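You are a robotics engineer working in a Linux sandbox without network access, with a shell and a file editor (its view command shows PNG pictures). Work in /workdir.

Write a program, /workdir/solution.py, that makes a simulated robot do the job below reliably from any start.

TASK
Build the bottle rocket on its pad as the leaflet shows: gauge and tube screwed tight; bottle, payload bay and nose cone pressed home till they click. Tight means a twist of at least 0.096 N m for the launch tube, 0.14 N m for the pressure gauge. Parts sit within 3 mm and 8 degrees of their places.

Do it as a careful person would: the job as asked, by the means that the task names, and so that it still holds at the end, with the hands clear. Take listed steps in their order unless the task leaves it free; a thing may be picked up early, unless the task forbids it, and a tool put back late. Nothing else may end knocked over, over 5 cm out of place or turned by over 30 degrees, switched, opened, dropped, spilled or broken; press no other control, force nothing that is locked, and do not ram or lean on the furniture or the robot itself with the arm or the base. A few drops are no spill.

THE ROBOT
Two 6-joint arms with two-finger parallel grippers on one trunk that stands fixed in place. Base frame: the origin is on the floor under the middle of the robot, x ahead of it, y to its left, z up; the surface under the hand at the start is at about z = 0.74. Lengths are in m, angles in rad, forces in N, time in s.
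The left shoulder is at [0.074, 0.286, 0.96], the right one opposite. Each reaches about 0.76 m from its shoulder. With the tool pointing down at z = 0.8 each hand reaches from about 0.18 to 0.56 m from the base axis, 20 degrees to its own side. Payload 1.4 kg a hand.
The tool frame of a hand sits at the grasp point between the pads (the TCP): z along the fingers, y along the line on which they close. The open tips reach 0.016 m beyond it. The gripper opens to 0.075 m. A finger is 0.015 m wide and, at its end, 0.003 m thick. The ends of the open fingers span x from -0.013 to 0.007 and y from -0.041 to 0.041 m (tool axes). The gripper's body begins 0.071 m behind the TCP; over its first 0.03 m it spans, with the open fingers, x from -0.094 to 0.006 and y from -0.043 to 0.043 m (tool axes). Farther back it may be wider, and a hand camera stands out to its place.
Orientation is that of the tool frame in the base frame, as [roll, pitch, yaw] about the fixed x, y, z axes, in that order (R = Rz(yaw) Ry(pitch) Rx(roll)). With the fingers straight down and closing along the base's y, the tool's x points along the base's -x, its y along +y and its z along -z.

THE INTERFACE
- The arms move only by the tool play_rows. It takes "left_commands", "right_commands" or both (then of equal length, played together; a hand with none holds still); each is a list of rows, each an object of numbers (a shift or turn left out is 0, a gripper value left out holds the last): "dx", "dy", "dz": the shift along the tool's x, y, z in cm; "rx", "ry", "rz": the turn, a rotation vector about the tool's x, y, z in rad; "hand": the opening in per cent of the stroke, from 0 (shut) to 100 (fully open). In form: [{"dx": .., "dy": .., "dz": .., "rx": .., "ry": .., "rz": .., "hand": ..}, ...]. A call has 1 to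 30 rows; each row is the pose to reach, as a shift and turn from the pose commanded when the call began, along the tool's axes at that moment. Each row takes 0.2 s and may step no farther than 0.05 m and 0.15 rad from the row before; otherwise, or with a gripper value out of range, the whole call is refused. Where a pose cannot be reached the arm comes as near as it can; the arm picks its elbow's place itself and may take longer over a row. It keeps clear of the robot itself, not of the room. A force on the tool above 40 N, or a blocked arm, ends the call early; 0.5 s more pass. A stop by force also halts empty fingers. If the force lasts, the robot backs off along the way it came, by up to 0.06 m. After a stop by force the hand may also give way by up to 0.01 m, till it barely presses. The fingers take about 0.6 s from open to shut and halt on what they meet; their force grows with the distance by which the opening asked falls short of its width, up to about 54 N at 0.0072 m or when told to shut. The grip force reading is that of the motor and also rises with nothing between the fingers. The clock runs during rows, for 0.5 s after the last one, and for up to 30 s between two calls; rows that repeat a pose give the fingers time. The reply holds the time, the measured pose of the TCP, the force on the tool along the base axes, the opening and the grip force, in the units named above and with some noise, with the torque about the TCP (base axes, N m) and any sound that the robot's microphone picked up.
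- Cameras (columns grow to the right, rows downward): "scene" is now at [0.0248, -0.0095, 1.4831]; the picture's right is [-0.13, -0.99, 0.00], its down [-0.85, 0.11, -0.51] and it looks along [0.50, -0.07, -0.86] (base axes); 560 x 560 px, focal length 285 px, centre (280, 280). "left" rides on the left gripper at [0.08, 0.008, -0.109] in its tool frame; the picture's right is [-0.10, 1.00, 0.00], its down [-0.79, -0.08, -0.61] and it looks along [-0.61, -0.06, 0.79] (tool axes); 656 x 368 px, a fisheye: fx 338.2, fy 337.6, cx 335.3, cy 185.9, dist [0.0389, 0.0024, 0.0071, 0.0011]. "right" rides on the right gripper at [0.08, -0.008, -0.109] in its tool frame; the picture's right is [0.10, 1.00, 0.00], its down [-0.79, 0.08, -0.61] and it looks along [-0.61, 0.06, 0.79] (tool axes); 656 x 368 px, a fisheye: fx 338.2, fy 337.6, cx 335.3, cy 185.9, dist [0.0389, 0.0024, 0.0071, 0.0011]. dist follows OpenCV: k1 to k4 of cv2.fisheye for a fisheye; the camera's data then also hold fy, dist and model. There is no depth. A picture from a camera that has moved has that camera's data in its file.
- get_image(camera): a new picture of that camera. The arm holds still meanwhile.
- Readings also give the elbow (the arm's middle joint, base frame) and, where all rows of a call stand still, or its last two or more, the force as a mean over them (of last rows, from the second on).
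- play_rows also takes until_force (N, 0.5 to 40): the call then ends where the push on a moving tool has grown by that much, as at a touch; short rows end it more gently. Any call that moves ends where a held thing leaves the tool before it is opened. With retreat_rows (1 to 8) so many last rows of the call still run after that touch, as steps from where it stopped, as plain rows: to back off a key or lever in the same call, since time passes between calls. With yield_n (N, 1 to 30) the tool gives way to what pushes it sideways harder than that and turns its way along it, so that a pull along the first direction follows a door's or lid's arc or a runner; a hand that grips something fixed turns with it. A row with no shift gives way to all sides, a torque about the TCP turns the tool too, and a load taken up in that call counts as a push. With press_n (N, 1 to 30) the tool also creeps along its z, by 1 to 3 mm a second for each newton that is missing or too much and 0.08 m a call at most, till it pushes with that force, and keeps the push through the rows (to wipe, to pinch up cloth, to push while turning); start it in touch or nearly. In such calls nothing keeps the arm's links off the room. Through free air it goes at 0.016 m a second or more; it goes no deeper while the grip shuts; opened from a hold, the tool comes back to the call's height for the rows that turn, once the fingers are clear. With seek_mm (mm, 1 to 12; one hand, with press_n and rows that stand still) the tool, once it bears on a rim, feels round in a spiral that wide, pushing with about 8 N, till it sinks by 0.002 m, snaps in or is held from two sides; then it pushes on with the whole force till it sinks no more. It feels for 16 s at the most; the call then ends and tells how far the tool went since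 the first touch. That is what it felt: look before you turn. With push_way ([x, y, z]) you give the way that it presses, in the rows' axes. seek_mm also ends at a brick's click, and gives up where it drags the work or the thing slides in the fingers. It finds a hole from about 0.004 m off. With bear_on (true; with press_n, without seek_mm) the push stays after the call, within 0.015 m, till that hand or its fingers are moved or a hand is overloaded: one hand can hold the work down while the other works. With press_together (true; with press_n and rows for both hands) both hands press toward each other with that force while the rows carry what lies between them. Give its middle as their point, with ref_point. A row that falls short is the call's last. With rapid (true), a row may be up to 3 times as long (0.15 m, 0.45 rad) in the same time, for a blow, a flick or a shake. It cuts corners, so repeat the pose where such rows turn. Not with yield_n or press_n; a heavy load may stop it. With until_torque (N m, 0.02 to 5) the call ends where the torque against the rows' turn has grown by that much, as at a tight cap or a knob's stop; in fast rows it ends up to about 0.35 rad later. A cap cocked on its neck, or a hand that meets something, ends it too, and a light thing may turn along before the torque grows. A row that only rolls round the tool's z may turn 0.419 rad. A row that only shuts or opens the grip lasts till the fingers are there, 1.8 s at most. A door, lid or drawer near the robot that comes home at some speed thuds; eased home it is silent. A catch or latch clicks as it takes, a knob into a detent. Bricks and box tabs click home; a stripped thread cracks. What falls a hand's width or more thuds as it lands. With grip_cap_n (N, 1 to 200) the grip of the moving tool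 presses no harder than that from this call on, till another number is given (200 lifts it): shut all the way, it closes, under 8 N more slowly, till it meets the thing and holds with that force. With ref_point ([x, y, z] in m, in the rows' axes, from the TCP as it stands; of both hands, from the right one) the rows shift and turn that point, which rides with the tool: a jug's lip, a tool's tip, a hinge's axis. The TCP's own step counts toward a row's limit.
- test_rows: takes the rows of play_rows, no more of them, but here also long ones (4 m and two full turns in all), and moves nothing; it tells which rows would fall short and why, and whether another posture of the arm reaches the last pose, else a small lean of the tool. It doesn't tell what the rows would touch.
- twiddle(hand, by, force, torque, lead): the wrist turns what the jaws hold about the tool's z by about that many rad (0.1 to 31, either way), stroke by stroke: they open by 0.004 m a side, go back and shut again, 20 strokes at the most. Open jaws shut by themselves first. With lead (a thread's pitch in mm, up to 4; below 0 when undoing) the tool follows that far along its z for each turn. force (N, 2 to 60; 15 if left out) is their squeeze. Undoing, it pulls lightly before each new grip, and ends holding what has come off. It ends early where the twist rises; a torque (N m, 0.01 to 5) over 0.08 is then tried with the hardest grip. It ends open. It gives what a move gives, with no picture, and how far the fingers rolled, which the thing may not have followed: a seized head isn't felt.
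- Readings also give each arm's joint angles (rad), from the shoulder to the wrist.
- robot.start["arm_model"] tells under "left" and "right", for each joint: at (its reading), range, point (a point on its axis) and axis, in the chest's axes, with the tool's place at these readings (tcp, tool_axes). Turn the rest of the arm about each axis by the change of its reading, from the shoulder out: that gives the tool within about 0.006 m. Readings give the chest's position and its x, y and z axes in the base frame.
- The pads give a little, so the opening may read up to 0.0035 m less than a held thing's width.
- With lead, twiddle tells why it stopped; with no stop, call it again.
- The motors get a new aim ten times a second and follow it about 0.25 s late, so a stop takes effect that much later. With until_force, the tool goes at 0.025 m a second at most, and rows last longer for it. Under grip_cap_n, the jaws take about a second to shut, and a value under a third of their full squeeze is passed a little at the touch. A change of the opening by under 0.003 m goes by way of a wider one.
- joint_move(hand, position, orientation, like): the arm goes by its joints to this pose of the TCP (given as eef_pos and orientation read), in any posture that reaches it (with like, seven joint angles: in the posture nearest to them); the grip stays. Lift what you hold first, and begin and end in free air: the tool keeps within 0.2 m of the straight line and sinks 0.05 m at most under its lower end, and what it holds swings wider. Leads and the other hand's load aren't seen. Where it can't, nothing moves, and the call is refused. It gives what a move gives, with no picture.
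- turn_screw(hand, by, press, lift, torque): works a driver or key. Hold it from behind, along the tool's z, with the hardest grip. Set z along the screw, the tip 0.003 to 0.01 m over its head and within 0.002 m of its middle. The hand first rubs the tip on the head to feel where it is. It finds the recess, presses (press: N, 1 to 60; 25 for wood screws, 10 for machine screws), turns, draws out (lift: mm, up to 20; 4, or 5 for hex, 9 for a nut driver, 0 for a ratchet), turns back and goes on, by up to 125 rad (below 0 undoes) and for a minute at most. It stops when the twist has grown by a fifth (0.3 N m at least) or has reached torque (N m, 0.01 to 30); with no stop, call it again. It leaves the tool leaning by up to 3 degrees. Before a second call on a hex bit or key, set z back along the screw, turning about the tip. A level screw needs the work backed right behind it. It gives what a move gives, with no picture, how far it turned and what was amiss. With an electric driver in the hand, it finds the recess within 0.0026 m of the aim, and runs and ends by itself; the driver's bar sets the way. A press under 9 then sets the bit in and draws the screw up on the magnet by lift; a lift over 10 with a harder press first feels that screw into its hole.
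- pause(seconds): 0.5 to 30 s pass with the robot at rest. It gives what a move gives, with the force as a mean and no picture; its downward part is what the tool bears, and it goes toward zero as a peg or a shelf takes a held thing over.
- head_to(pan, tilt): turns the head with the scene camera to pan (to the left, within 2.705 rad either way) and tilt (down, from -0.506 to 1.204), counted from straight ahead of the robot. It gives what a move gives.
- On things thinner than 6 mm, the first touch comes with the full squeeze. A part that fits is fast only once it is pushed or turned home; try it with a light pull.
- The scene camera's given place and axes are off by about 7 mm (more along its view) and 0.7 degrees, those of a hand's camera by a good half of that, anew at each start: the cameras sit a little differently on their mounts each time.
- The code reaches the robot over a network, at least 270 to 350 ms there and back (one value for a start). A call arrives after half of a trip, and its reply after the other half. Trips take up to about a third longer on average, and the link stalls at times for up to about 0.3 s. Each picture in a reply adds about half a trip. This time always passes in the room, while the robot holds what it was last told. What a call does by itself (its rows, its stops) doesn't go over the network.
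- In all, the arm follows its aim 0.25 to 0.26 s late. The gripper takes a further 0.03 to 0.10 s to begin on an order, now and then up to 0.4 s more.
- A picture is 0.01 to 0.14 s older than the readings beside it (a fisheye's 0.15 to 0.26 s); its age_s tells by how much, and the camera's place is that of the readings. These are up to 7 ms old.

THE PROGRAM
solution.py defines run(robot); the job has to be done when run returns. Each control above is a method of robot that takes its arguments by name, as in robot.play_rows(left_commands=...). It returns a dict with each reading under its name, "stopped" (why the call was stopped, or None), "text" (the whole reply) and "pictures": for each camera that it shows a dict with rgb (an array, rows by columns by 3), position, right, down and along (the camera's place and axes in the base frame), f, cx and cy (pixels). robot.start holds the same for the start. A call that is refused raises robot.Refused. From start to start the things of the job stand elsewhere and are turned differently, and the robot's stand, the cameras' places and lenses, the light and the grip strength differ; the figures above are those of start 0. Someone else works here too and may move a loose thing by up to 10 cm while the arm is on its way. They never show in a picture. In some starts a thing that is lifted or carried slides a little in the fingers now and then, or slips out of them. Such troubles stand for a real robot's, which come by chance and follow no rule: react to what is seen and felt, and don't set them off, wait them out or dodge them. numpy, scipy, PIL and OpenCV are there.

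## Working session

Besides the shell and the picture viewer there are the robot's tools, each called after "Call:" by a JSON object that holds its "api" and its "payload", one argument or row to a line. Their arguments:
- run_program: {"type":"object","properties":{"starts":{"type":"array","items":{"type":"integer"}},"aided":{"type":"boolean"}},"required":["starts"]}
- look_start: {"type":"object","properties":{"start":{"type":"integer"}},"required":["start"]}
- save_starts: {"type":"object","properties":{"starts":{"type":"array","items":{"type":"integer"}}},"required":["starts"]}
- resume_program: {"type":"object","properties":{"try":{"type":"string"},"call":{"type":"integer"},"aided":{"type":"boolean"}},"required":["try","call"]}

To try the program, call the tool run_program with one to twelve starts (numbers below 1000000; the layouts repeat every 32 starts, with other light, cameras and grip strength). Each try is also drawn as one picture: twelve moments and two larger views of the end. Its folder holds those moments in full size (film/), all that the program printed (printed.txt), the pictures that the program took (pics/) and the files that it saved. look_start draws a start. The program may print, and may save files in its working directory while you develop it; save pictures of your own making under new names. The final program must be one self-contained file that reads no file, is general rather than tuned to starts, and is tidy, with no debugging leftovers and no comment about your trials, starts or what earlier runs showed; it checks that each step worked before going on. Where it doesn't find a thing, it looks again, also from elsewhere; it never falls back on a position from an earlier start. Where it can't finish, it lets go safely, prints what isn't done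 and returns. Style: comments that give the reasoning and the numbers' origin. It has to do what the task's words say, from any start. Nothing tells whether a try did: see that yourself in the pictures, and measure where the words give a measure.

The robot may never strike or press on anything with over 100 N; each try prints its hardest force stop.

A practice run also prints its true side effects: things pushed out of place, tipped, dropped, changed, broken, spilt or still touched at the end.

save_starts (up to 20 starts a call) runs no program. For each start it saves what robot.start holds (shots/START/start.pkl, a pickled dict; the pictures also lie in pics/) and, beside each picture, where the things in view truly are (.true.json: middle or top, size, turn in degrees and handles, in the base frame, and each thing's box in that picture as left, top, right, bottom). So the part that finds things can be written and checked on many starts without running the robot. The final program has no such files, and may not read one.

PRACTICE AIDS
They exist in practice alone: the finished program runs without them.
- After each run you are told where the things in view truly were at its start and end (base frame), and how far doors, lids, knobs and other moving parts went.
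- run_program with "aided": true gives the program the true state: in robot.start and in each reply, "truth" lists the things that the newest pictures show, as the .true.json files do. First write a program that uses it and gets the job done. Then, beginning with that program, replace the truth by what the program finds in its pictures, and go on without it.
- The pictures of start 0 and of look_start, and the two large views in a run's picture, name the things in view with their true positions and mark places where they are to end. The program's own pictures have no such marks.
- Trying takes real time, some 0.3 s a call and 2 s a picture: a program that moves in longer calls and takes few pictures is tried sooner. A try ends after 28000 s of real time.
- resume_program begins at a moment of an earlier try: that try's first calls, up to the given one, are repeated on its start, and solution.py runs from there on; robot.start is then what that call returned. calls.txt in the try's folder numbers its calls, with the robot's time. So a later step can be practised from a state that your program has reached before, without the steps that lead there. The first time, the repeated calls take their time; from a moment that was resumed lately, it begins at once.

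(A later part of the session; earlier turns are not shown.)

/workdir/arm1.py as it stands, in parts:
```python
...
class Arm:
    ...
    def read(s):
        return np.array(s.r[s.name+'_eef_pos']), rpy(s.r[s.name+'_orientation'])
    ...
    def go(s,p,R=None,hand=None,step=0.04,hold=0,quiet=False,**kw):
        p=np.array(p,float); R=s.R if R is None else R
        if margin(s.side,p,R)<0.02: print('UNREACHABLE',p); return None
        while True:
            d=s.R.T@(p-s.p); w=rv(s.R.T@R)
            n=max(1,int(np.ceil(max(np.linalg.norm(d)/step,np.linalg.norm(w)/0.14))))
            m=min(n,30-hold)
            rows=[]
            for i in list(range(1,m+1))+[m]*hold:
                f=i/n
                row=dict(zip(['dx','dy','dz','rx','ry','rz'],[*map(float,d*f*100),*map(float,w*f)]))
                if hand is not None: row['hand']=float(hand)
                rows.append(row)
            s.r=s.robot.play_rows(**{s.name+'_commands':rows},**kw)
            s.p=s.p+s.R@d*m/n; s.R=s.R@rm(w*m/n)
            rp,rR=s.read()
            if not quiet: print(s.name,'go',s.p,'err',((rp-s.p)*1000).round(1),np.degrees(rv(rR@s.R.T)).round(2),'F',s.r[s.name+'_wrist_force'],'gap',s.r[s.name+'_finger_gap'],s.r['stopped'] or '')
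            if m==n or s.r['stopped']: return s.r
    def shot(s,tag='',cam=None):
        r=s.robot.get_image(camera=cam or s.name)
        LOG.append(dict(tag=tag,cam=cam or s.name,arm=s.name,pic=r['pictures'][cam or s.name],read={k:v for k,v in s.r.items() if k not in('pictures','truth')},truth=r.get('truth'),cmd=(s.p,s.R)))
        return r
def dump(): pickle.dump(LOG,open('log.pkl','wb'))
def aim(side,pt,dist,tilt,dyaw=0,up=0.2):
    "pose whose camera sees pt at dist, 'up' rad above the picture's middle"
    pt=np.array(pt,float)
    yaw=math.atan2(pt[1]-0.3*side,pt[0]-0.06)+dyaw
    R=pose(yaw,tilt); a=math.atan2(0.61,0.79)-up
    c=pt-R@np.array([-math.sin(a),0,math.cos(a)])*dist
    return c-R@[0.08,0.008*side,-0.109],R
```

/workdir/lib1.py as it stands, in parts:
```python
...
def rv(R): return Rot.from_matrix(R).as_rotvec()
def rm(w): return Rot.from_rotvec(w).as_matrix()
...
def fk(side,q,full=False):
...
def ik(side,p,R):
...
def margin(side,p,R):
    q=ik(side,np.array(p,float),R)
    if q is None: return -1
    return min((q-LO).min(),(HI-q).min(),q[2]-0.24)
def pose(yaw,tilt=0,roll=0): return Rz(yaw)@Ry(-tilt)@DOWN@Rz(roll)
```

View /workdir/v/a.png

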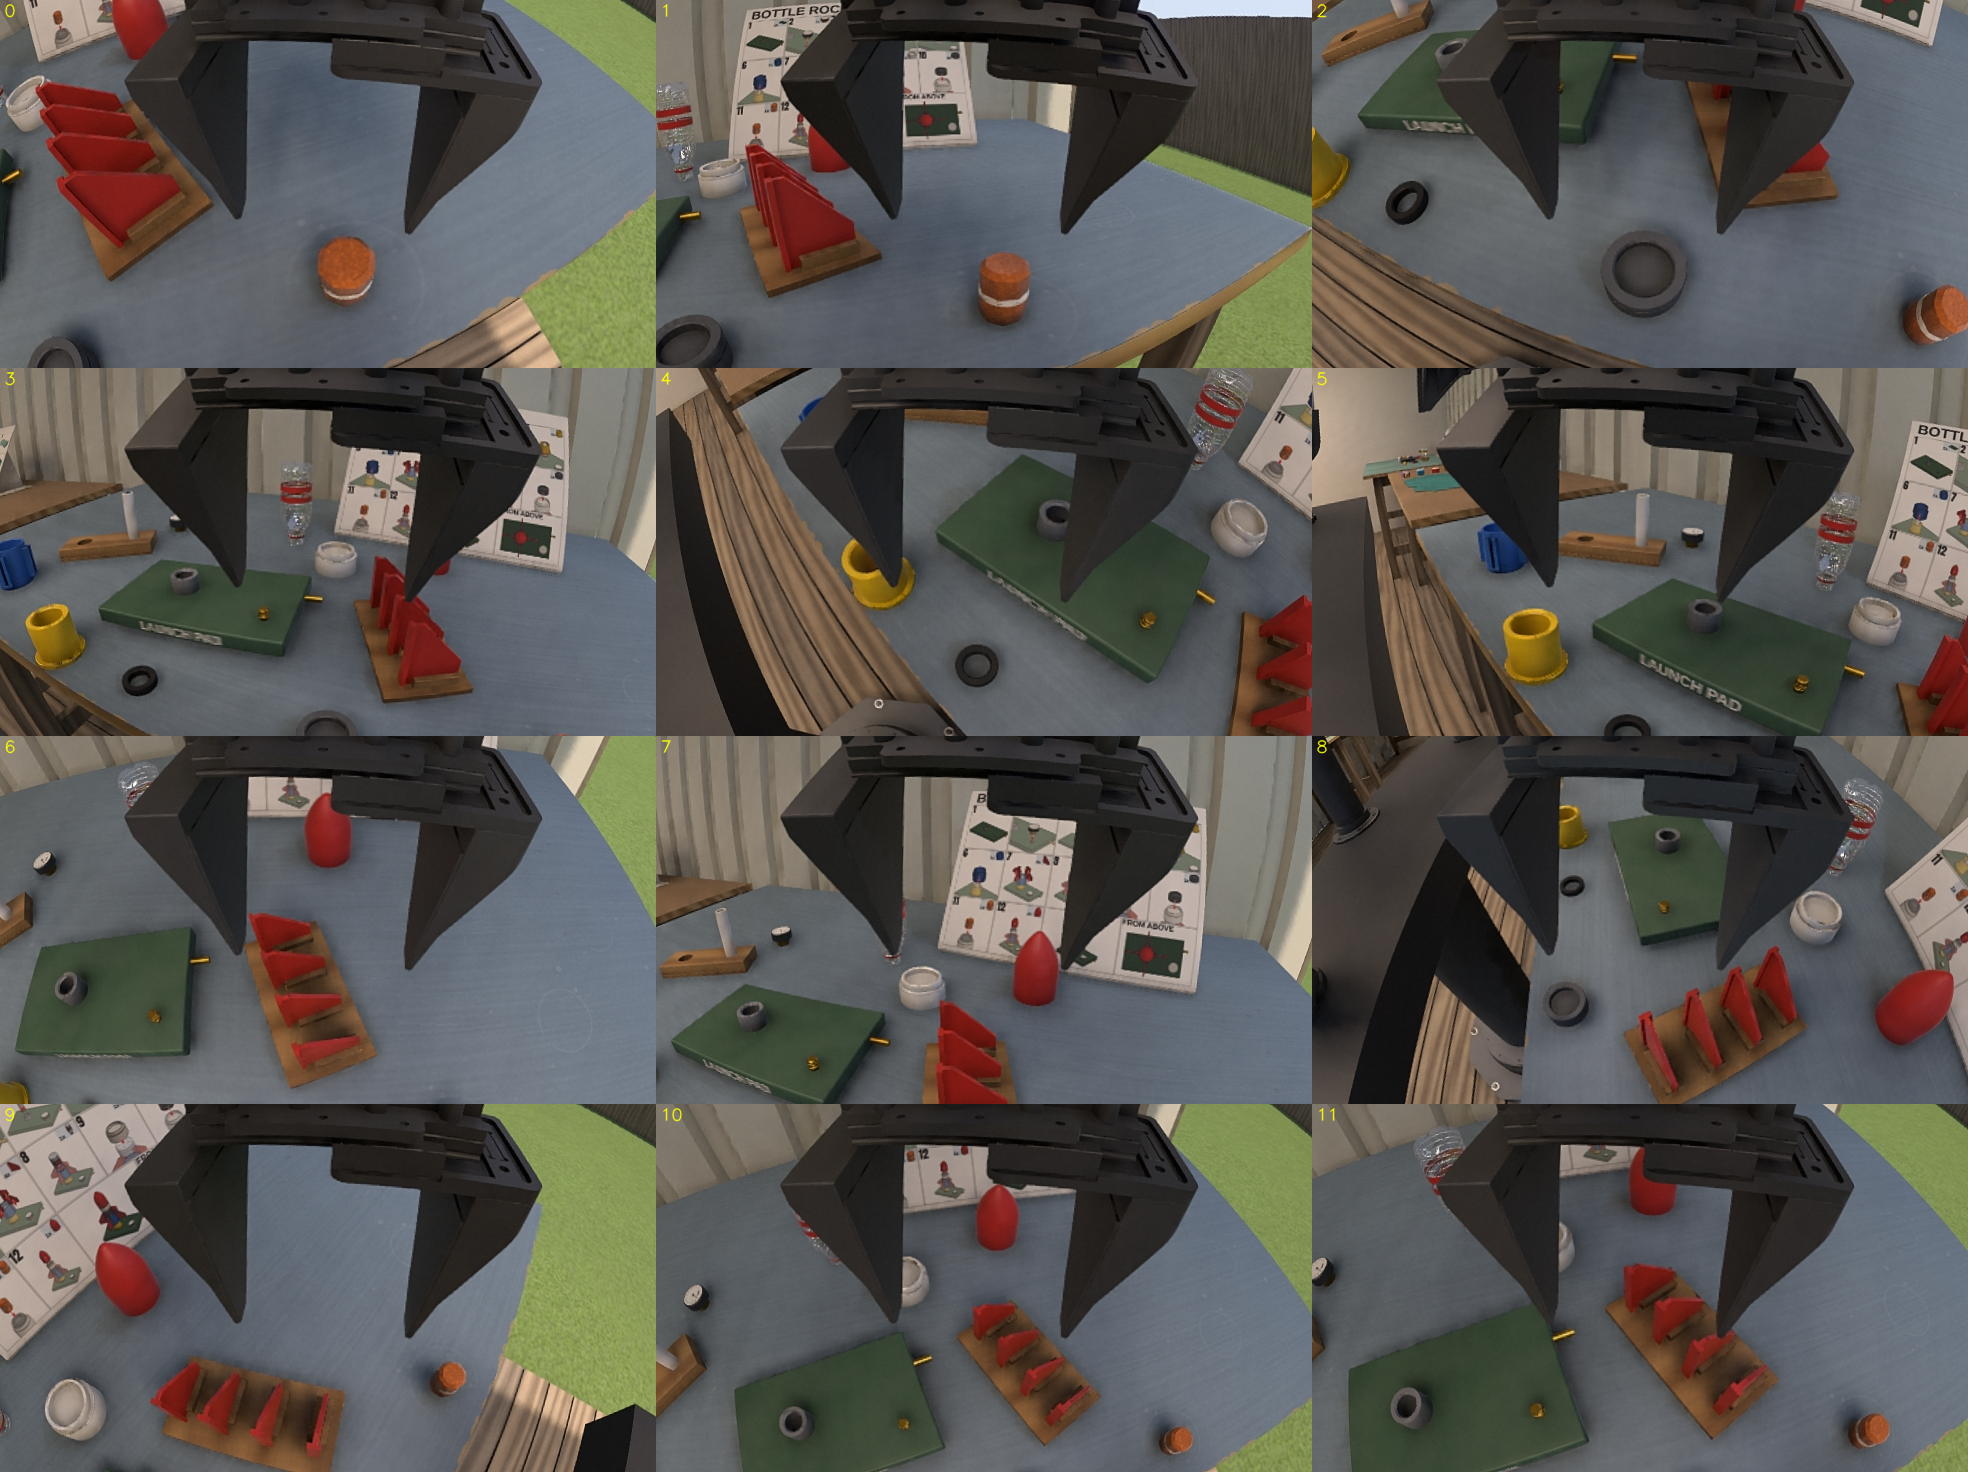

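View /workdir/v/b.png

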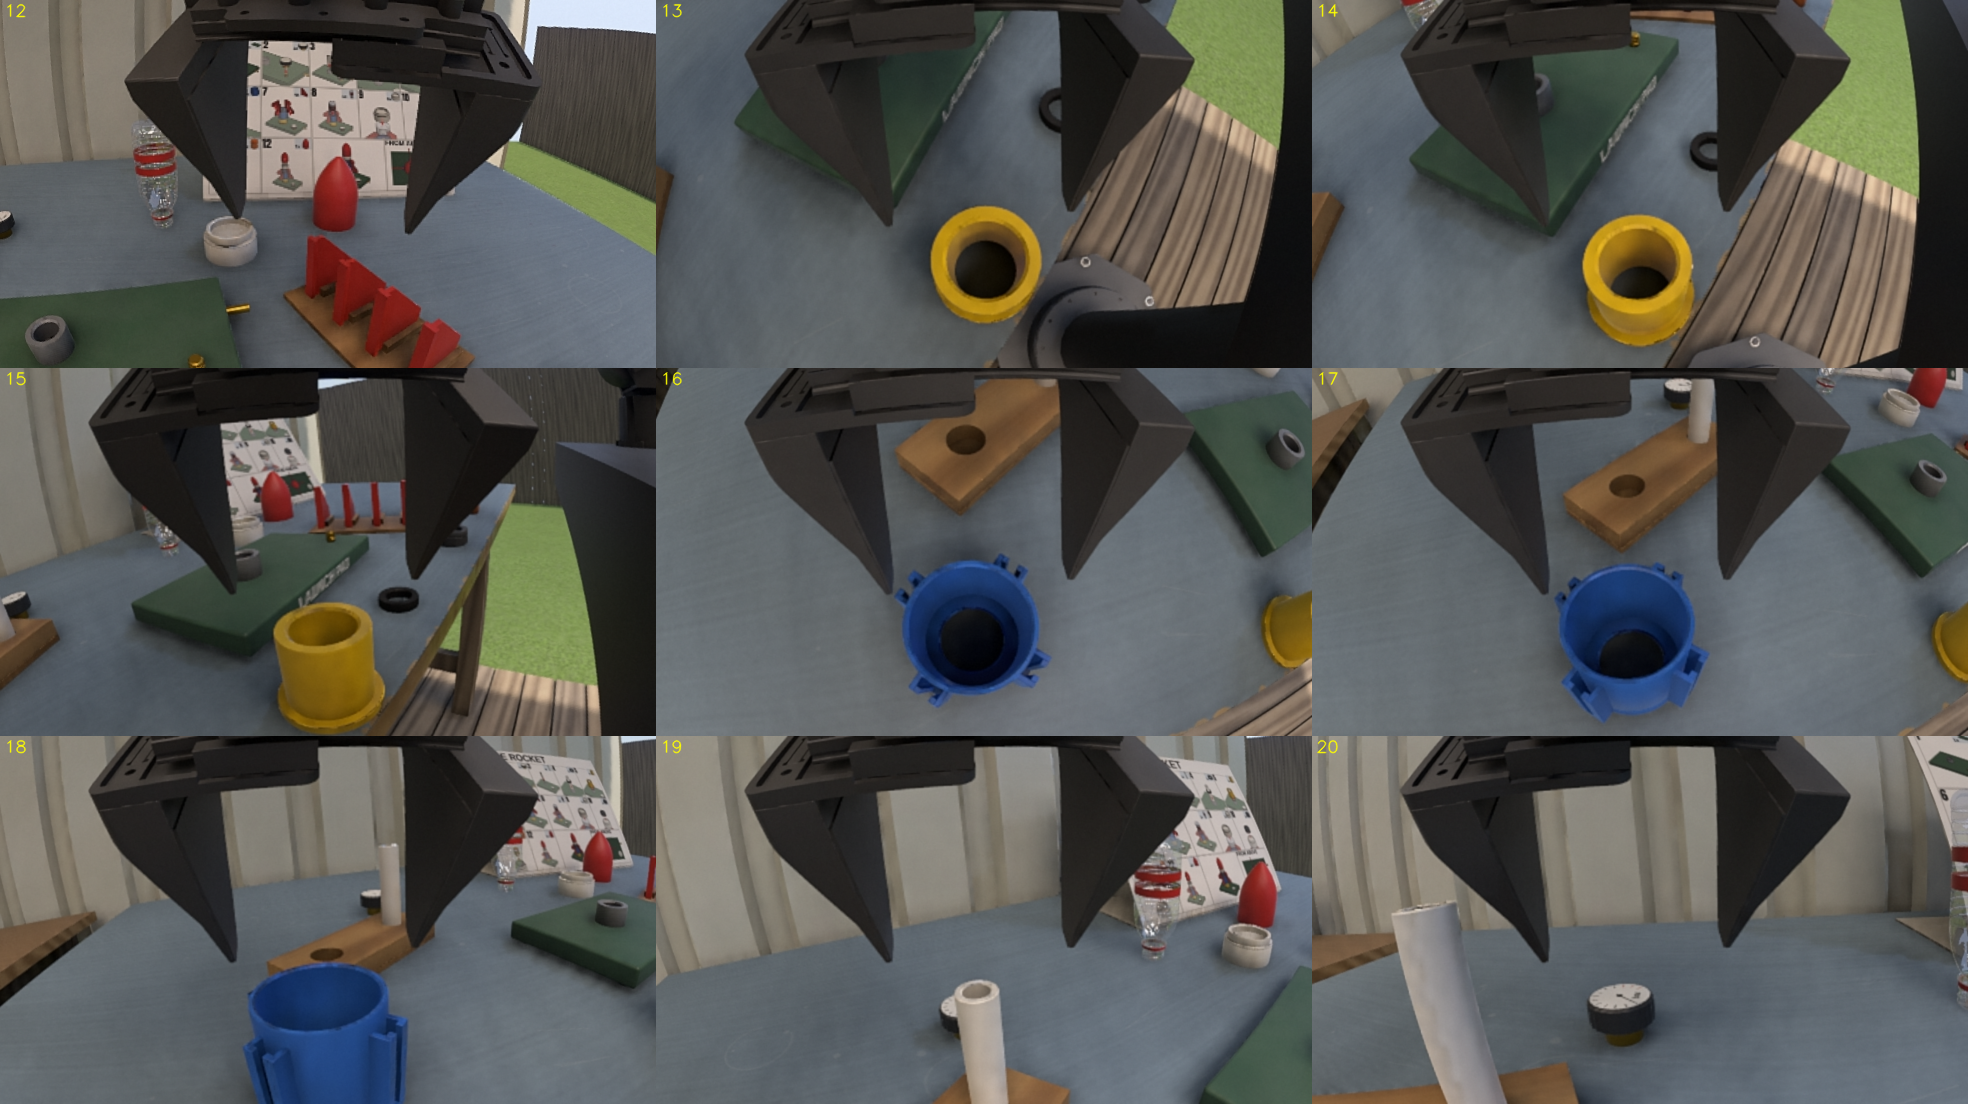

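```bash
cd /workdir; head -20 runs/006_start0/printed.txt | cut -c1-150; python3 -c "
import pickle
L=pickle.load(open('runs/006_start0/log.pkl','rb'))
for l in L:
    r=l['read']; print(l['tag'],r['right_joint angles'],[x for x in r['text'].split('\n') if not any(x.startswith(k) for k in ('left','right_','chest','head','clock'))])
"
```

```text
left go [0.28 0.42 1.  ] err [-3.   0.8 -1.1] [0.4  0.29 0.17] F [0.2, -1.5, 0.1] gap 0.075 
right go [ 0.3256 -0.3191  0.9623] err [0.1 0.2 0. ] [0.06 0.   0.06] F [-0.1, 0.4, 0.1] gap 0.075 
right go [ 0.3169 -0.4221  0.9   ] err [ 0.8 -1.1  0.9] [-0.13 -0.06  0.36] F [-2.6, 0.8, -1.3] gap 0.075 
right go [ 0.3169 -0.4221  0.7996] err [ 1.  -3.3  0.2] [-0.26 -0.32  0.19] F [-0.2, 0.3, 1.1] gap 0.075 
right go [ 0.3169 -0.4221  0.9   ] err [-2.5  1.9 -3.3] [0.1  0.4  0.02] F [-1.2, -0.8, -2.4] gap 0.075 
right go [ 0.2864 -0.4065  0.9   ] err [-1.  -0.1  1.5] [0.25 0.32 0.01] F [1.2, 0.6, 1.7] gap 0.075 
right go [ 0.2864 -0.4065  0.8127] err [ 1.  -0.8 11.2] [-0.14 -0.44  0.07] F [-0.7, -0.8, 2.4] gap 0.075 
right go [ 0.2864 -0.4065  0.9   ] err [-2.9  0.3  8. ] [ 0.06  0.29 -0.03] F [-0.4, -0.1, -2.5] gap 0.075 
right go [ 0.3059 -0.2425  0.9   ] err [-1.6 -1.6  8.8] [-0.04 -0.24 -0.15] F [0.5, -0.2, 2.2] gap 0.075 
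right go [ 0.3059 -0.2425  0.7836] err [ 2.9  0.2 13.3] [-0.17 -0.21  0.02] F [0.2, 0.0, 0.2] gap 0.075 
right go [ 0.3059 -0.2425  0.9   ] err [-1.9 -2.1  9.5] [-0.33  0.58  0.25] F [-2.6, -1.0, -1.5] gap 0.075 
right go [ 0.2723 -0.2492  0.9   ] err [ 2.2 -0.4  9.5] [-0.75  3.59  0.  ] F [0.7, -0.1, -1.9] gap 0.075 
right go [ 0.2723 -0.2492  0.7967] err [  1.7  -0.4 107.5] [-0.72  3.48  0.01] F [0.8, -0.5, 0.5] gap 0.075 
right go [ 0.2723 -0.2492  0.9   ] err [  9.2   2.4 106.6] [-0.61  3.38  0.19] F [-2.4, -1.1, -2.6] gap 0.075 
right go [ 0.2954 -0.0647  0.9   ] err [  7.4  -8.2 102.8] [ 0.13  1.76 -1.64] F [-2.3, -2.6, -1.6] gap 0.075 
right go [ 0.2954 -0.0647  0.7736] err [  4.1  -7.7 108. ] [ 0.21  1.68 -1.3 ] F [0.3, 0.3, 0.5] gap 0.075 
right go [ 0.2954 -0.0647  0.9   ] err [  7.4  -5.7 103.7] [ 0.28  1.6  -1.24] F [-2.0, -4.4, -3.4] gap 0.075 
right go [ 0.2706 -0.0884  0.9   ] err [  5.5  -5.5 104.2] [-0.22  1.98 -1.25] F [1.0, 0.5, 1.9] gap 0.075 
right go [ 0.2706 -0.0884  0.7867] err [  4.8  -4.1 108.5] [ 0.16  1.77 -1.32] F [1.2, -0.4, 0.5] gap 0.075 
right go [ 0.2706 -0.0884  0.9   ] err [  2.1  -7.1 102.5] [-0.38  2.29 -1.19] F [-0.6, -2.3, -2.8] gap 0.075 
rolled parachute [-0.454, 0.442, 0.0, 2.049, 0.644, 1.573, 0.016] ["right joints allow a turn about the tool's z of: [2.094, -2.094]"]
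rolled parachute [-0.433, -0.206, 0.0, 2.768, -0.028, 1.592, 0.031] ["right hand out of reach, approached as far as the arm can: row 3 (row 3: the arm would meet the robot's body; short by 0.01 m and 0.0 rad)", "right joints allow a turn about the tool's z of: [1.571, 0.0]"]
ballast weight [0.225, 0.358, 0.0, 2.194, 0.588, 1.574, 0.026] ["right joints allow a turn about the tool's z of: [2.094, -2.094]"]
ballast weight [0.241, -0.522, 0.0, 2.555, 0.571, 1.592, 0.037] ["right hand out of reach, approached as far as the arm can: row 1 (row 1: the arm would meet the robot's body; short by 0.029 m and 0.0 rad)", "right joints allow a turn about the tool's z of: [2.269, -2.269]"]
neck seal [0.747, 0.464, 0.0, 1.649, 1.045, 1.548, 0.009] ["right joints allow a turn about the tool's z of: [2.094, -2.094]"]
neck seal [0.757, -0.18, 0.0, 2.396, 0.346, 1.562, 0.03] ["right joints allow a turn about the tool's z of: [2.094, -2.094]"]
fin [-0.073, 0.456, 0.0, 1.445, 1.279, 1.569, 0.016] ["right joints allow a turn about the tool's z of: [2.094, -2.094]"]
fin [-0.138, -0.152, 0.0, 2.171, 0.579, 1.382, -0.29] ["right joints allow a turn about the tool's z of: [2.443, -1.745]"]
fin [0.086, 0.232, 0.0, 1.726, 1.222, 1.562, -1.319] ["right joints allow a turn about the tool's z of: [3.491, -0.698]"]
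fin [-0.213, 0.387, 0.0, 1.541, 1.251, 1.578, 0.876] ["right joints allow a turn about the tool's z of: [1.047, -3.142]"]
pad [0.147, 0.475, 0.0, 1.23, 1.471, 1.566, 0.504] ["right joints allow a turn about the tool's z of: [1.571, -2.618]"]
pad [0.136, 0.489, 0.0, 1.497, 1.187, 1.566, 0.494] ["right joints allow a turn about the tool's z of: [1.571, -2.618]"]
pad [0.349, -0.014, 0.0, 2.185, 0.508, 1.936, 0.621] ["right joints allow a turn about the tool's z of: [1.396, -2.793]"]
collar [0.017, -0.534, 0.0, 2.026, 1.527, 1.662, 0.759] []
collar [0.017, -0.534, 0.0, 2.026, 1.527, 1.662, 0.759] []
collar [0.017, -0.534, 0.0, 2.026, 1.527, 1.662, 0.759] []
can [0.016, -0.534, 0.0, 2.026, 1.527, 1.662, 0.759] []
can [0.016, -0.534, 0.0, 2.026, 1.527, 1.662, 0.759] []
can [0.016, -0.534, 0.0, 2.026, 1.527, 1.662, 0.759] []
tube [0.016, -0.534, 0.0, 2.026, 1.527, 1.662, 0.759] []
gauge [0.016, -0.534, 0.0, 2.026, 1.527, 1.662, 0.759] []
```

```bash
cd /workdir; python3 - <<'E'
s=open('arm1.py').read()
s=s.replace("            rp,rR=s.read()\n","""            rp,rR=s.read()
            if 'out of reach' in s.r['text']:
                print('SHORT',[x for x in s.r['text'].split('\\n') if 'out of reach' in x]); s.p,s.R=rp,rR; return None
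""")
open('arm1.py','w').write(s)
E
cat > e1.py <<'E'
def run(robot):
    R=Arm(robot,'right'); L=Arm(robot,'left')
    T={t['name']:t for t in robot.start['truth']}
    rng=np.random.default_rng(1)
    park={'left':[0.25,0.5,1.0],'right':[0.25,-0.5,1.0]}
    for A in (L,R): A.go(park[A.name],pose(A.side*0.6),quiet=True)
    R.shot('scene','scene')
    t=robot.test_rows(right_commands=[{'dx':10,'dz':20},{'dx':-60}]); print(t)
    pad=np.array(T['launch pad']['centre'])
    for A in (L,R):
        n=0
        while n<26:
            pt=pad+[rng.uniform(-.08,.1),A.side*rng.uniform(-0.05,0.25),0]
            p,Q=aim(A.side,pt,rng.uniform(0.22,0.4),rng.uniform(-0.3,0.6),rng.uniform(-1.2,1.2)*rng.uniform(0,1),0.25)
            if p[2]<0.915 or margin(A.side,p,Q)<0.1: continue
            q=ik(A.side,p,Q)
            if q[2]>2.3 or q[1]<-0.2: continue
            if any(margin(A.side,A.p+(p-A.p)*f,A.R@rm(rv(A.R.T@Q)*f))<0.02 for f in np.linspace(0,1,8)): continue
            A.go(p,Q,hold=2,quiet=True); A.shot('cal'); n+=1
        A.go([0.36,A.side*0.18,0.93],pose(-A.side*0.4,0.1),quiet=True)
        if A is R:
          p0=A.p.copy(); R0=A.R.copy()
          for ax in range(3):
            out=[]
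            for d in [1,2,3,4,5,6,7,8,7,6,5,4,3,2,1,0,-1,-2,-3,-4,-3,-2,-1,0]:
                A.go(p0+np.eye(3)[ax]*d*1e-3,quiet=True); out.append((d,*((A.read()[0]-p0)*1000).round(1)))
            print(ax,[tuple(map(float,o)) for o in out])
        q0=ik(A.side,A.p,A.R)
        for j in range(6):
            for sg in (1,-1):
                q=q0.copy(); q[j]+=sg*0.07
                A.go(*fk(A.side,q),quiet=True); A.go(*fk(A.side,q0),hold=2,quiet=True); print(j,sg,np.degrees(A.q()-q0).round(2),A.r[A.name+'_wrist_force'])
                if A is R: A.shot(f'hys{j}{sg}')
        A.go(park[A.name],pose(A.side*0.6),quiet=True)
    dump()
E
cat lib1.py arm1.py e1.py > solution.py
```

```text
(no output)
```

Call:
{"api": "run_program", "payload": {
  "starts": [0,4],
  "aided": true
}}

```text
start 0: the program ran to its end; ended at 313 s after 244 calls; force stops 0; side effects: none; picture: runs/007_start0/film.png
truly, at the start (base frame, m): launch pad middle [0.429, -0.077, 0.761], turned -82.0 degrees; neck seal middle [0.291, -0.08, 0.744], turned -3.0 degrees; release collar middle [0.281, 0.035, 0.763], turned -34.0 degrees; fin can middle [0.348, 0.272, 0.771], turned 133.0 degrees; rocket fin middle [0.381, -0.322, 0.778], turned -68.0 degrees; rocket fin middle [0.42, -0.307, 0.778], turned -68.0 degrees; rocket fin middle [0.459, -0.291, 0.778], turned -68.0 degrees; rocket fin middle [0.498, -0.276, 0.778], turned -68.0 degrees; ballast weight middle [0.294, -0.253, 0.749], turned -143.0 degrees; rolled parachute middle [0.301, -0.423, 0.757], turned 114.0 degrees; launch tube middle [0.534, 0.166, 0.793], turned -56.0 degrees; rocket bottle middle [0.66, -0.091, 0.809], turned -107.0 degrees; payload bay middle [0.585, -0.182, 0.756],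 turned 7.0 degrees; nose cone middle [0.641, -0.321, 0.786], turned 91.0 degrees; pressure gauge middle [0.64, 0.147, 0.754], turned 8.0 degrees; fin holder middle [0.439, -0.297, 0.747], turned -68.0 degrees
truly, at the end (base frame, m): launch pad middle [0.429, -0.077, 0.761], turned -82.0 degrees; neck seal middle [0.291, -0.08, 0.744], turned -3.0 degrees; release collar middle [0.281, 0.035, 0.763], turned -34.0 degrees; fin can middle [0.348, 0.272, 0.771], turned 133.0 degrees; rocket fin middle [0.381, -0.322, 0.778], turned -68.0 degrees; rocket fin middle [0.42, -0.307, 0.778], turned -68.0 degrees; rocket fin middle [0.459, -0.291, 0.778], turned -68.0 degrees; rocket fin middle [0.498, -0.276, 0.778], turned -68.0 degrees; ballast weight middle [0.294, -0.253, 0.749], turned -143.0 degrees; rolled parachute middle [0.301, -0.423, 0.757], turned 114.0 degrees; launch tube middle [0.534, 0.166, 0.793], turned -56.0 degrees; rocket bottle middle [0.66, -0.091, 0.809], turned -107.0 degrees; payload bay middle [0.585, -0.182, 0.756], turned 7.0 degrees; nose cone middle [0.641, -0.321, 0.786], turned 91.0 degrees; pressure gauge middle [0.64, 0.147, 0.754], turned 8.0 degrees; fin holder middle [0.439, -0.297, 0.747], turned -68.0 degrees
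.14 -0.09  0.   -0.22] [-0.2, -0.3, 0.4]
0 [(1.0, -2.0, -1.2, 0.2), (2.0, -0.2, -0.9, 0.4), (3.0, 1.6, -1.0, 1.0), (4.0, 2.7, -0.4, 0.2), (5.0, 4.4, -0.2, -0.4), (6.0, 5.2, -0.3, 0.9), (7.0, 6.7, -0.4, 1.1), (8.0, 6.7, -1.0, 0.4), (7.0, 6.6, -0.7, 0.5), (6.0, 6.6, -0.8, 0.6), (5.0, 5.7, -0.7, -0.1), (4.0, 3.9, -0.3, -0.2), (3.0, 3.1, -0.6, -0.7), (2.0, 2.0, -0.9, -0.9), (1.0, 0.6, -1.3, -1.0), (0.0, -0.4, -1.6, -0.7), (-1.0, -0.6, -1.3, -0.8), (-2.0, -1.9, -1.7, -0.7), (-3.0, -3.4, -1.2, -0.6), (-4.0, -3.9, -1.6, -1.6), (-3.0, -3.9, -1.6, -1.7), (-2.0, -3.0, -1.3, -1.1), (-1.0, -2.3, -1.1, -0.3), (0.0, -0.1, -0.6, -0.1)]
1 [(1.0, -0.2, 0.6, 0.0), (2.0, -0.2, 0.5, 0.1), (3.0, 0.1, 1.3, -0.5), (4.0, 0.7, 2.5, 0.1), (5.0, 0.4, 2.9, 0.2), (6.0, 0.3, 4.8, 0.3), (7.0, 0.4, 4.8, 0.3), (8.0, 0.2, 5.5, 0.6), (7.0, 0.2, 5.3, 0.6), (6.0, 0.6, 4.5, 0.7), (5.0, 0.4, 4.7, 0.7), (4.0, 0.4, 4.7, 0.7), (3.0, 0.6, 4.1, 0.7), (2.0, -0.0, 2.7, -0.1), (1.0, -0.1, 2.0, -0.7), (0.0, -0.3, 0.0, -1.3), (-1.0, 0.1, -0.8, -1.4), (-2.0, -0.9, -1.5, -1.2), (-3.0, -0.6, -2.5, -1.2), (-4.0, -0.1, -3.9, -1.2), (-3.0, 0.2, -3.4, -1.4), (-2.0, -0.1, -3.1, -1.6), (-1.0, -0.2, -2.0, -1.3), (0.0, -0.4, -1.5, -1.3)]
2 [(1.0, -0.4, -1.9, -1.1), (2.0, -0.1, -1.6, 0.0), (3.0, -0.1, -1.7, 0.1), (4.0, -0.5, -1.8, 0.5), (5.0, -0.3, -1.5, 2.2), (6.0, -0.7, -1.2, 3.8), (7.0, -0.8, -1.7, 4.7), (8.0, -0.8, -1.6, 4.7), (7.0, -0.8, -1.6, 4.7), (6.0, -0.7, -1.8, 4.7), (5.0, -0.6, -1.5, 4.7), (4.0, 0.1, -1.2, 4.5), (3.0, -0.1, -0.8, 3.7), (2.0, 0.9, -0.4, 3.1), (1.0, 0.6, -0.5, 2.1), (0.0, 1.5, -1.4, 1.6), (-1.0, 1.6, -0.5, 0.8), (-2.0, 1.6, -0.5, 0.8), (-3.0, 0.4, -0.8, -0.7), (-4.0, 0.2, -0.9, -2.0), (-3.0, 0.2, -1.1, -2.2), (-2.0, 0.2, -1.2, -2.1), (-1.0, 0.1, -1.0, -1.5), (0.0, -0.2, -1.3, -0.3)]
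0 1 [ 0.23  0.03  0.14 -0.09  0.23  0.11] [-0.3, 0.2, -0.9]
0 -1 [ 0.11  0.03  0.14 -0.32  0.11  0.11] [-1.4, -0.7, 0.1]
1 1 [-0.    0.37  0.48 -0.6   0.11  0.11] [-0.7, -0.8, 0.4]
1 -1 [-0.12  0.03  0.37 -0.32 -0.   -0.29] [-1.3, 0.0, -0.7]
2 1 [-0.12  0.03  0.08 -0.2   0.11 -0.18] [0.0, 0.2, -0.3]
2 -1 [-0.    0.14 -0.44  0.03 -0.   -0.06] [1.3, 1.3, 0.3]
3 1 [-0.    0.14 -0.44  0.31  0.11 -0.18] [1.6, 0.6, 0.1]
3 -1 [ 0.11  0.14 -0.15  0.03 -0.    0.11] [0.9, 0.8, 0.3]
4 1 [ 0.23  0.03  0.08 -0.09  0.4   0.11] [0.5, -0.6, -0.2]
4 -1 [ 0.23  0.03  0.08  0.09 -0.11  0.22] [-0.3, -0.1, -0.3]
5 1 [ 0.23 -0.03  0.14  0.03 -0.11  0.45] [-0.3, -0.6, 0.1]
5 -1 [ 0.11 -0.03  0.25 -0.2   0.11 -0.18] [1.3, -0.3, -0.1]

start 4: the program ran to its end; ended at 315 s after 244 calls; force stops 0; side effects: none; picture: runs/007_start4/film.png
truly, at the start (base frame, m): launch pad middle [0.406, 0.054, 0.761], turned -93.0 degrees; neck seal middle [0.559, -0.006, 0.744], turned 157.0 degrees; release collar middle [0.281, -0.129, 0.763], turned 116.0 degrees; fin can middle [0.268, 0.211, 0.771], turned -78.0 degrees; rocket fin middle [0.381, -0.229, 0.778], turned -58.0 degrees; rocket fin middle [0.417, -0.207, 0.778], turned -58.0 degrees; rocket fin middle [0.453, -0.185, 0.778], turned -58.0 degrees; rocket fin middle [0.488, -0.163, 0.778], turned -58.0 degrees; ballast weight middle [0.247, -0.224, 0.749], turned -4.0 degrees; rolled parachute middle [0.366, -0.31, 0.757], turned -109.0 degrees; launch tube middle [0.546, 0.273, 0.793], turned -130.0 degrees; rocket bottle middle [0.406, 0.398, 0.809], turned 91.0 degrees; payload bay middle [0.578, -0.201, 0.756], turned -76.0 degrees; nose cone middle [0.355, -0.403, 0.786], turned 166.0 degrees;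 pressure gauge middle [0.319, 0.326, 0.754], turned 107.0 degrees; fin holder middle [0.433, -0.194, 0.747], turned -58.0 degrees
truly, at the end (base frame, m): launch pad middle [0.406, 0.054, 0.761], turned -93.0 degrees; neck seal middle [0.559, -0.006, 0.744], turned 157.0 degrees; release collar middle [0.281, -0.129, 0.763], turned 116.0 degrees; fin can middle [0.268, 0.211, 0.771], turned -78.0 degrees; rocket fin middle [0.381, -0.229, 0.778], turned -58.0 degrees; rocket fin middle [0.417, -0.207, 0.778], turned -58.0 degrees; rocket fin middle [0.453, -0.185, 0.778], turned -58.0 degrees; rocket fin middle [0.488, -0.163, 0.778], turned -58.0 degrees; ballast weight middle [0.247, -0.224, 0.749], turned -4.0 degrees; rolled parachute middle [0.366, -0.31, 0.757], turned -109.0 degrees; launch tube middle [0.546, 0.273, 0.793], turned -130.0 degrees; rocket bottle middle [0.406, 0.398, 0.809], turned 91.0 degrees; payload bay middle [0.578, -0.201, 0.756], turned -76.0 degrees; nose cone middle [0.355, -0.403, 0.786], turned 166.0 degrees; pressure gauge middle [0.319, 0.326, 0.754], turned 107.0 degrees; fin holder middle [0.433, -0.194, 0.747], turned -58.0 degrees
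[-0.11  0.26 -0.03  0.2   0.   -0.11] [-0.7, 0.0, -0.1]
0 [(1.0, 0.4, 0.3, -0.2), (2.0, 0.9, 0.5, -0.1), (3.0, 1.7, 0.8, 0.1), (4.0, 3.5, 0.7, 0.5), (5.0, 4.7, -0.6, 0.2), (6.0, 5.1, -0.4, 0.4), (7.0, 6.6, 0.1, 0.3), (8.0, 6.2, 0.8, 0.0), (7.0, 6.5, 0.4, -0.1), (6.0, 6.3, 0.7, -0.1), (5.0, 6.3, 0.7, -0.1), (4.0, 4.7, -0.1, -1.5), (3.0, 3.1, -0.6, -1.2), (2.0, 2.3, 0.0, -1.5), (1.0, 1.2, 0.1, -1.1), (0.0, 0.3, -0.8, -1.3), (-1.0, -0.7, -0.6, -1.2), (-2.0, -2.0, -0.6, -2.3), (-3.0, -2.8, -0.6, -2.2), (-4.0, -2.8, -0.2, -1.1), (-3.0, -2.6, -0.5, -1.2), (-2.0, -2.5, -0.6, -1.2), (-1.0, -2.1, -0.8, -0.9), (0.0, -0.4, 0.0, 0.2)]
1 [(1.0, -0.6, 0.0, -0.9), (2.0, -0.6, 0.1, -0.8), (3.0, -0.4, 1.0, -0.5), (4.0, 0.2, 1.8, -0.4), (5.0, -0.2, 2.5, -0.3), (6.0, -0.8, 4.1, -0.2), (7.0, 0.2, 4.9, -0.2), (8.0, -0.3, 6.8, 0.3), (7.0, -0.1, 6.5, 0.2), (6.0, 0.3, 5.9, 0.1), (5.0, 0.4, 5.6, 0.1), (4.0, 0.6, 5.0, 0.3), (3.0, 0.6, 4.7, 0.3), (2.0, 0.5, 3.0, -0.4), (1.0, 0.8, 1.9, -0.4), (0.0, 0.1, 1.3, -1.3), (-1.0, 0.3, 0.2, -1.2), (-2.0, -0.6, -0.9, -1.2), (-3.0, -0.2, -2.0, -0.6), (-4.0, 0.2, -2.9, -0.7), (-3.0, 0.0, -2.5, -0.7), (-2.0, -0.6, -1.8, -0.7), (-1.0, -0.4, -1.5, -0.6), (0.0, -0.5, -0.5, -0.5)]
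2 [(1.0, 0.0, -0.9, -0.1), (2.0, -0.4, -0.9, 0.4), (3.0, -0.8, -0.9, 0.5), (4.0, -0.1, -0.5, 2.4), (5.0, -0.3, -0.4, 2.8), (6.0, -0.4, -0.5, 3.3), (7.0, -0.3, -0.6, 4.4), (8.0, -0.3, -0.3, 4.9), (7.0, 0.2, -0.7, 5.1), (6.0, 0.0, -0.3, 5.1), (5.0, 0.2, -0.5, 5.3), (4.0, 0.5, -0.1, 5.1), (3.0, 0.2, -0.3, 3.8), (2.0, 0.4, -0.5, 3.0), (1.0, 0.8, 0.0, 2.8), (0.0, 0.1, -0.5, 0.8), (-1.0, 0.0, -0.7, -0.1), (-2.0, 0.4, -0.4, -0.8), (-3.0, 0.3, 0.0, -1.8), (-4.0, 0.2, 0.4, -2.1), (-3.0, 0.0, -0.1, -2.3), (-2.0, 0.0, -0.1, -2.2), (-1.0, -0.7, 0.0, -1.9), (0.0, -0.6, -0.1, -1.4)]
0 1 [ 0.23 -0.03 -0.03  0.03  0.11  0.05] [0.7, 1.1, 0.0]
0 -1 [-0.12  0.03  0.25 -0.2   0.23  0.05] [0.1, -0.2, 0.1]
1 1 [-0.    0.54  0.25 -0.32  0.11  0.22] [-1.2, 0.1, -0.7]
1 -1 [-0.17 -0.03  0.25 -0.2  -0.   -0.06] [-0.8, -0.2, -0.7]
2 1 [-0.12 -0.03  0.37 -0.09 -0.   -0.18] [-0.5, 0.0, -0.9]
2 -1 [-0.   -0.03 -0.03  0.09 -0.   -0.06] [1.4, 0.6, 0.6]
3 1 [-0.   -0.03  0.14  0.03 -0.   -0.06] [0.1, -0.2, 0.8]
3 -1 [-0.   -0.03  0.14 -0.49  0.11 -0.06] [-0.1, -0.6, 0.0]
4 1 [-0.    0.03  0.08 -0.2   0.23 -0.18] [-0.4, -0.6, 0.3]
4 -1 [-0.    0.03  0.08  0.03 -0.    0.11] [0.1, 0.6, -0.2]
5 1 [-0.    0.03  0.08 -0.2   0.11  0.22] [0.1, -0.4, -0.1]
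5 -1 [-0.    0.03  0.08 -0.2  -0.   -0.18] [0.1, 0.3, 0.2]
```

```bash
cd /workdir; ls runs; head -c 4500 runs/*7_start0/printed.txt
```

```text
002_start1
004_start0
005_start0
006_start0
007_start0
007_start4
{'stopped': None, 'text': 'right hand would fall short: row 2 (row 2: joint 4 at its end (1 is at the shoulder); short by 0.426 m and 0.0 rad; no clear posture reaches the last pose from here)', 'right hand would fall short': 'row 2 (row 2: joint 4 at its end (1 is at the shoulder); short by 0.426 m and 0.0 rad; no clear posture reaches the last pose from here)', 'truth': [{'name': 'launch pad', 'centre': [0.429, -0.077, 0.761], 'size': [0.245, 0.14, 0.042], 'yaw': -82.0, 'tilt': 0, 'foot_top_z': [0.74, 0.782]}, {'name': 'neck seal', 'centre': [0.291, -0.08, 0.744], 'size': [0.033, 0.033, 0.008], 'yaw': -3.0, 'tilt': 0, 'foot_top_z': [0.74, 0.748]}, {'name': 'release collar', 'centre': [0.281, 0.035, 0.763], 'size': [0.058, 0.058, 0.046], 'yaw': -34.0, 'tilt': 0, 'foot_top_z': [0.74, 0.786]}, {'name': 'fin can', 'centre': [0.348, 0.272, 0.771], 'size': [0.076, 0.076, 0.063], 'yaw': 133.0, 'tilt': 0, 'foot_top_z': [0.74, 0.803]}, {'name': 'rocket fin', 'centre': [0.381, -0.322, 0.778], 'size': [0.055, 0.01, 0.064], 'yaw': -68.0, 'tilt': 0, 'foot_top_z': [0.746, 0.81]}, {'name': 'rocket fin', 'centre': [0.42, -0.307, 0.778], 'size': [0.055, 0.01, 0.064], 'yaw': -68.0, 'tilt': 0, 'foot_top_z': [0.746, 0.81]}, {'name': 'rocket fin', 'centre': [0.459, -0.291, 0.778], 'size': [0.055, 0.01, 0.064], 'yaw': -68.0, 'tilt': 0, 'foot_top_z': [0.746, 0.81]}, {'name': 'rocket fin', 'centre': [0.498, -0.276, 0.778], 'size': [0.055, 0.01, 0.064], 'yaw': -68.0, 'tilt': 0, 'foot_top_z': [0.746, 0.81]}, {'name': 'ballast weight', 'centre': [0.294, -0.253, 0.749], 'size': [0.043, 0.043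, 0.018], 'yaw': -143.0, 'tilt': 0, 'foot_top_z': [0.74, 0.758]}, {'name': 'rolled parachute', 'centre': [0.301, -0.423, 0.757], 'size': [0.028, 0.028, 0.034], 'yaw': 114.0, 'tilt': 0, 'foot_top_z': [0.74, 0.774]}, {'name': 'launch tube', 'centre': [0.534, 0.166, 0.793], 'size': [0.02, 0.02, 0.095], 'yaw': -56.0, 'tilt': 0, 'foot_top_z': [0.746, 0.841]}, {'name': 'rocket bottle', 'centre': [0.66, -0.091, 0.809], 'size': [0.053, 0.053, 0.139], 'yaw': -107.0, 'tilt': 0, 'foot_top_z': [0.74, 0.879]}, {'name': 'payload bay', 'centre': [0.585, -0.182, 0.756], 'size': [0.06, 0.06, 0.033], 'yaw': 7.0, 'tilt': 0, 'foot_top_z': [0.74, 0.773]}, {'name': 'nose cone', 'centre': [0.641, -0.321, 0.786], 'size': [0.06, 0.06, 0.093], 'yaw': 91.0, 'tilt': 0, 'foot_top_z': [0.74, 0.833]}, {'name': 'pressure gauge', 'centre': [0.64, 0.147, 0.754], 'size': [0.04, 0.04, 0.028], 'yaw': 8.0, 'tilt': 0, 'foot_top_z': [0.74, 0.768]}, {'name': 'fin holder', 'centre': [0.439, -0.297, 0.747], 'size': [0.084, 0.16, 0.015], 'yaw': -68.0, 'tilt': 0, 'foot_top_z': [0.74, 0.755]}], 'pictures': {}}
0 1 [ 0.46 -0.03  0.54 -0.2   0.    0.35] [-0.1, 0.2, 0.0]
0 -1 [ 0.12 -0.03  0.65 -0.6   0.    0.35] [1.2, -0.8, 0.4]
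1 1 [ 0.17  0.14  0.25 -0.09  0.11  0.18] [0.1, -0.3, -1.0]
1 -1 [-0.11  0.14 -0.03 -0.09 -0.11 -0.05] [-0.9, 0.6, -0.7]
2 1 [ 0.12  0.37  0.25 -0.37  0.    0.06] [0.0, 0.2, 0.4]
2 -1 [ 0.12  0.26  0.14 -0.37  0.11  0.18] [0.2, -0.2, 0.3]
3 1 [ 0.    0.26  0.25 -0.09  0.11  0.18] [-1.3, 0.3, -0.8]
3 -1 [ 0.    0.14  0.14 -0.09  0.    0.06] [-0.1, -0.6, 1.0]
4 1 [ 0.17  0.14 -0.15  0.03  0.4   0.06] [-1.4, 0.5, -0.8]
4 -1 [ 0.    0.14 -0.03  0.03 -0.23 -0.11] [1.3, 0.4, 0.5]
5 1 [-0.11  0.14 -0.03  0.03  0.    0.06] [0.5, 0.0, 0.4]
5 -1 [ 0.    0.03  0.14 -0.09  0.   -0.22] [-0.2, -0.3, 0.4]
0 [(1.0, -2.0, -1.2, 0.2), (2.0, -0.2, -0.9, 0.4), (3.0, 1.6, -1.0, 1.0), (4.0, 2.7, -0.4, 0.2), (5.0, 4.4, -0.2, -0.4), (6.0, 5.2, -0.3, 0.9), (7.0, 6.7, -0.4, 1.1), (8.0, 6.7, -1.0, 0.4), (7.0, 6.6, -0.7, 0.5), (6.0, 6.6, -0.8, 0.6), (5.0, 5.7, -0.7, -0.1), (4.0, 3.9, -0.3, -0.2), (3.0, 3.1, -0.6, -0.7), (2.0, 2.0, -0.9, -0.9), (1.0, 0.6, -1.3, -1.0), (0.0, -0.4, -1.6, -0.7), (-1.0, -0.6, -1.3, -0.8), (-2.0, -1.9, -1.7, -0.7), (-3.0, -3.4, -1.2, -0.6), (-4.0, -3.9, -1.6, -1.6), (-3.0, -3.9, -1.6, -1.7), (-2.0, -3.0, -1.3, -1.1), (-1.0, -2.3, -1.1, -0.3), (0.0, -0.1, -0.6, -0.1)]
1 [(1.0, -0.2, 0.6, 0.0), (2.0, -0.2, 0.5, 0.1), (3.0, 0.1, 1.3, -0.5), (4.0, 0.7, 2.5, 0.1), (5.0, 0.4, 2.9, 0.2), (6.0, 0.3, 4.8, 0.3), (7.0, 0.4, 4.8, 0.3), (8.0, 0.2, 5.5, 0.6), (7.0, 0.2, 5.3, 0.6), (6.0, 0.6, 4.5, 0.7), (5.0, 0.4, 4.7, 0.7), (4.0, 0.4, 4.7, 0.7), (3.0, 0.6, 4.1, 0.7), (2.0, -0.0, 2.7, -0.1), (1.0, -0.1, 2.0, -0.7), (0.0, -0.3, 0.0, -1.3), (-1.0, 0.1, -0.8, -1.4), (-2.0, -0.9, -1.5, -1.2), (-3.0, -0.6, -2.5, -1.2), (-4.0, -0.1, -3.9, -1.2), (-3.0, 0.2, -3.4, -1.4), (-2.0, -0.1, -3.1, -1.6), (-1
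```

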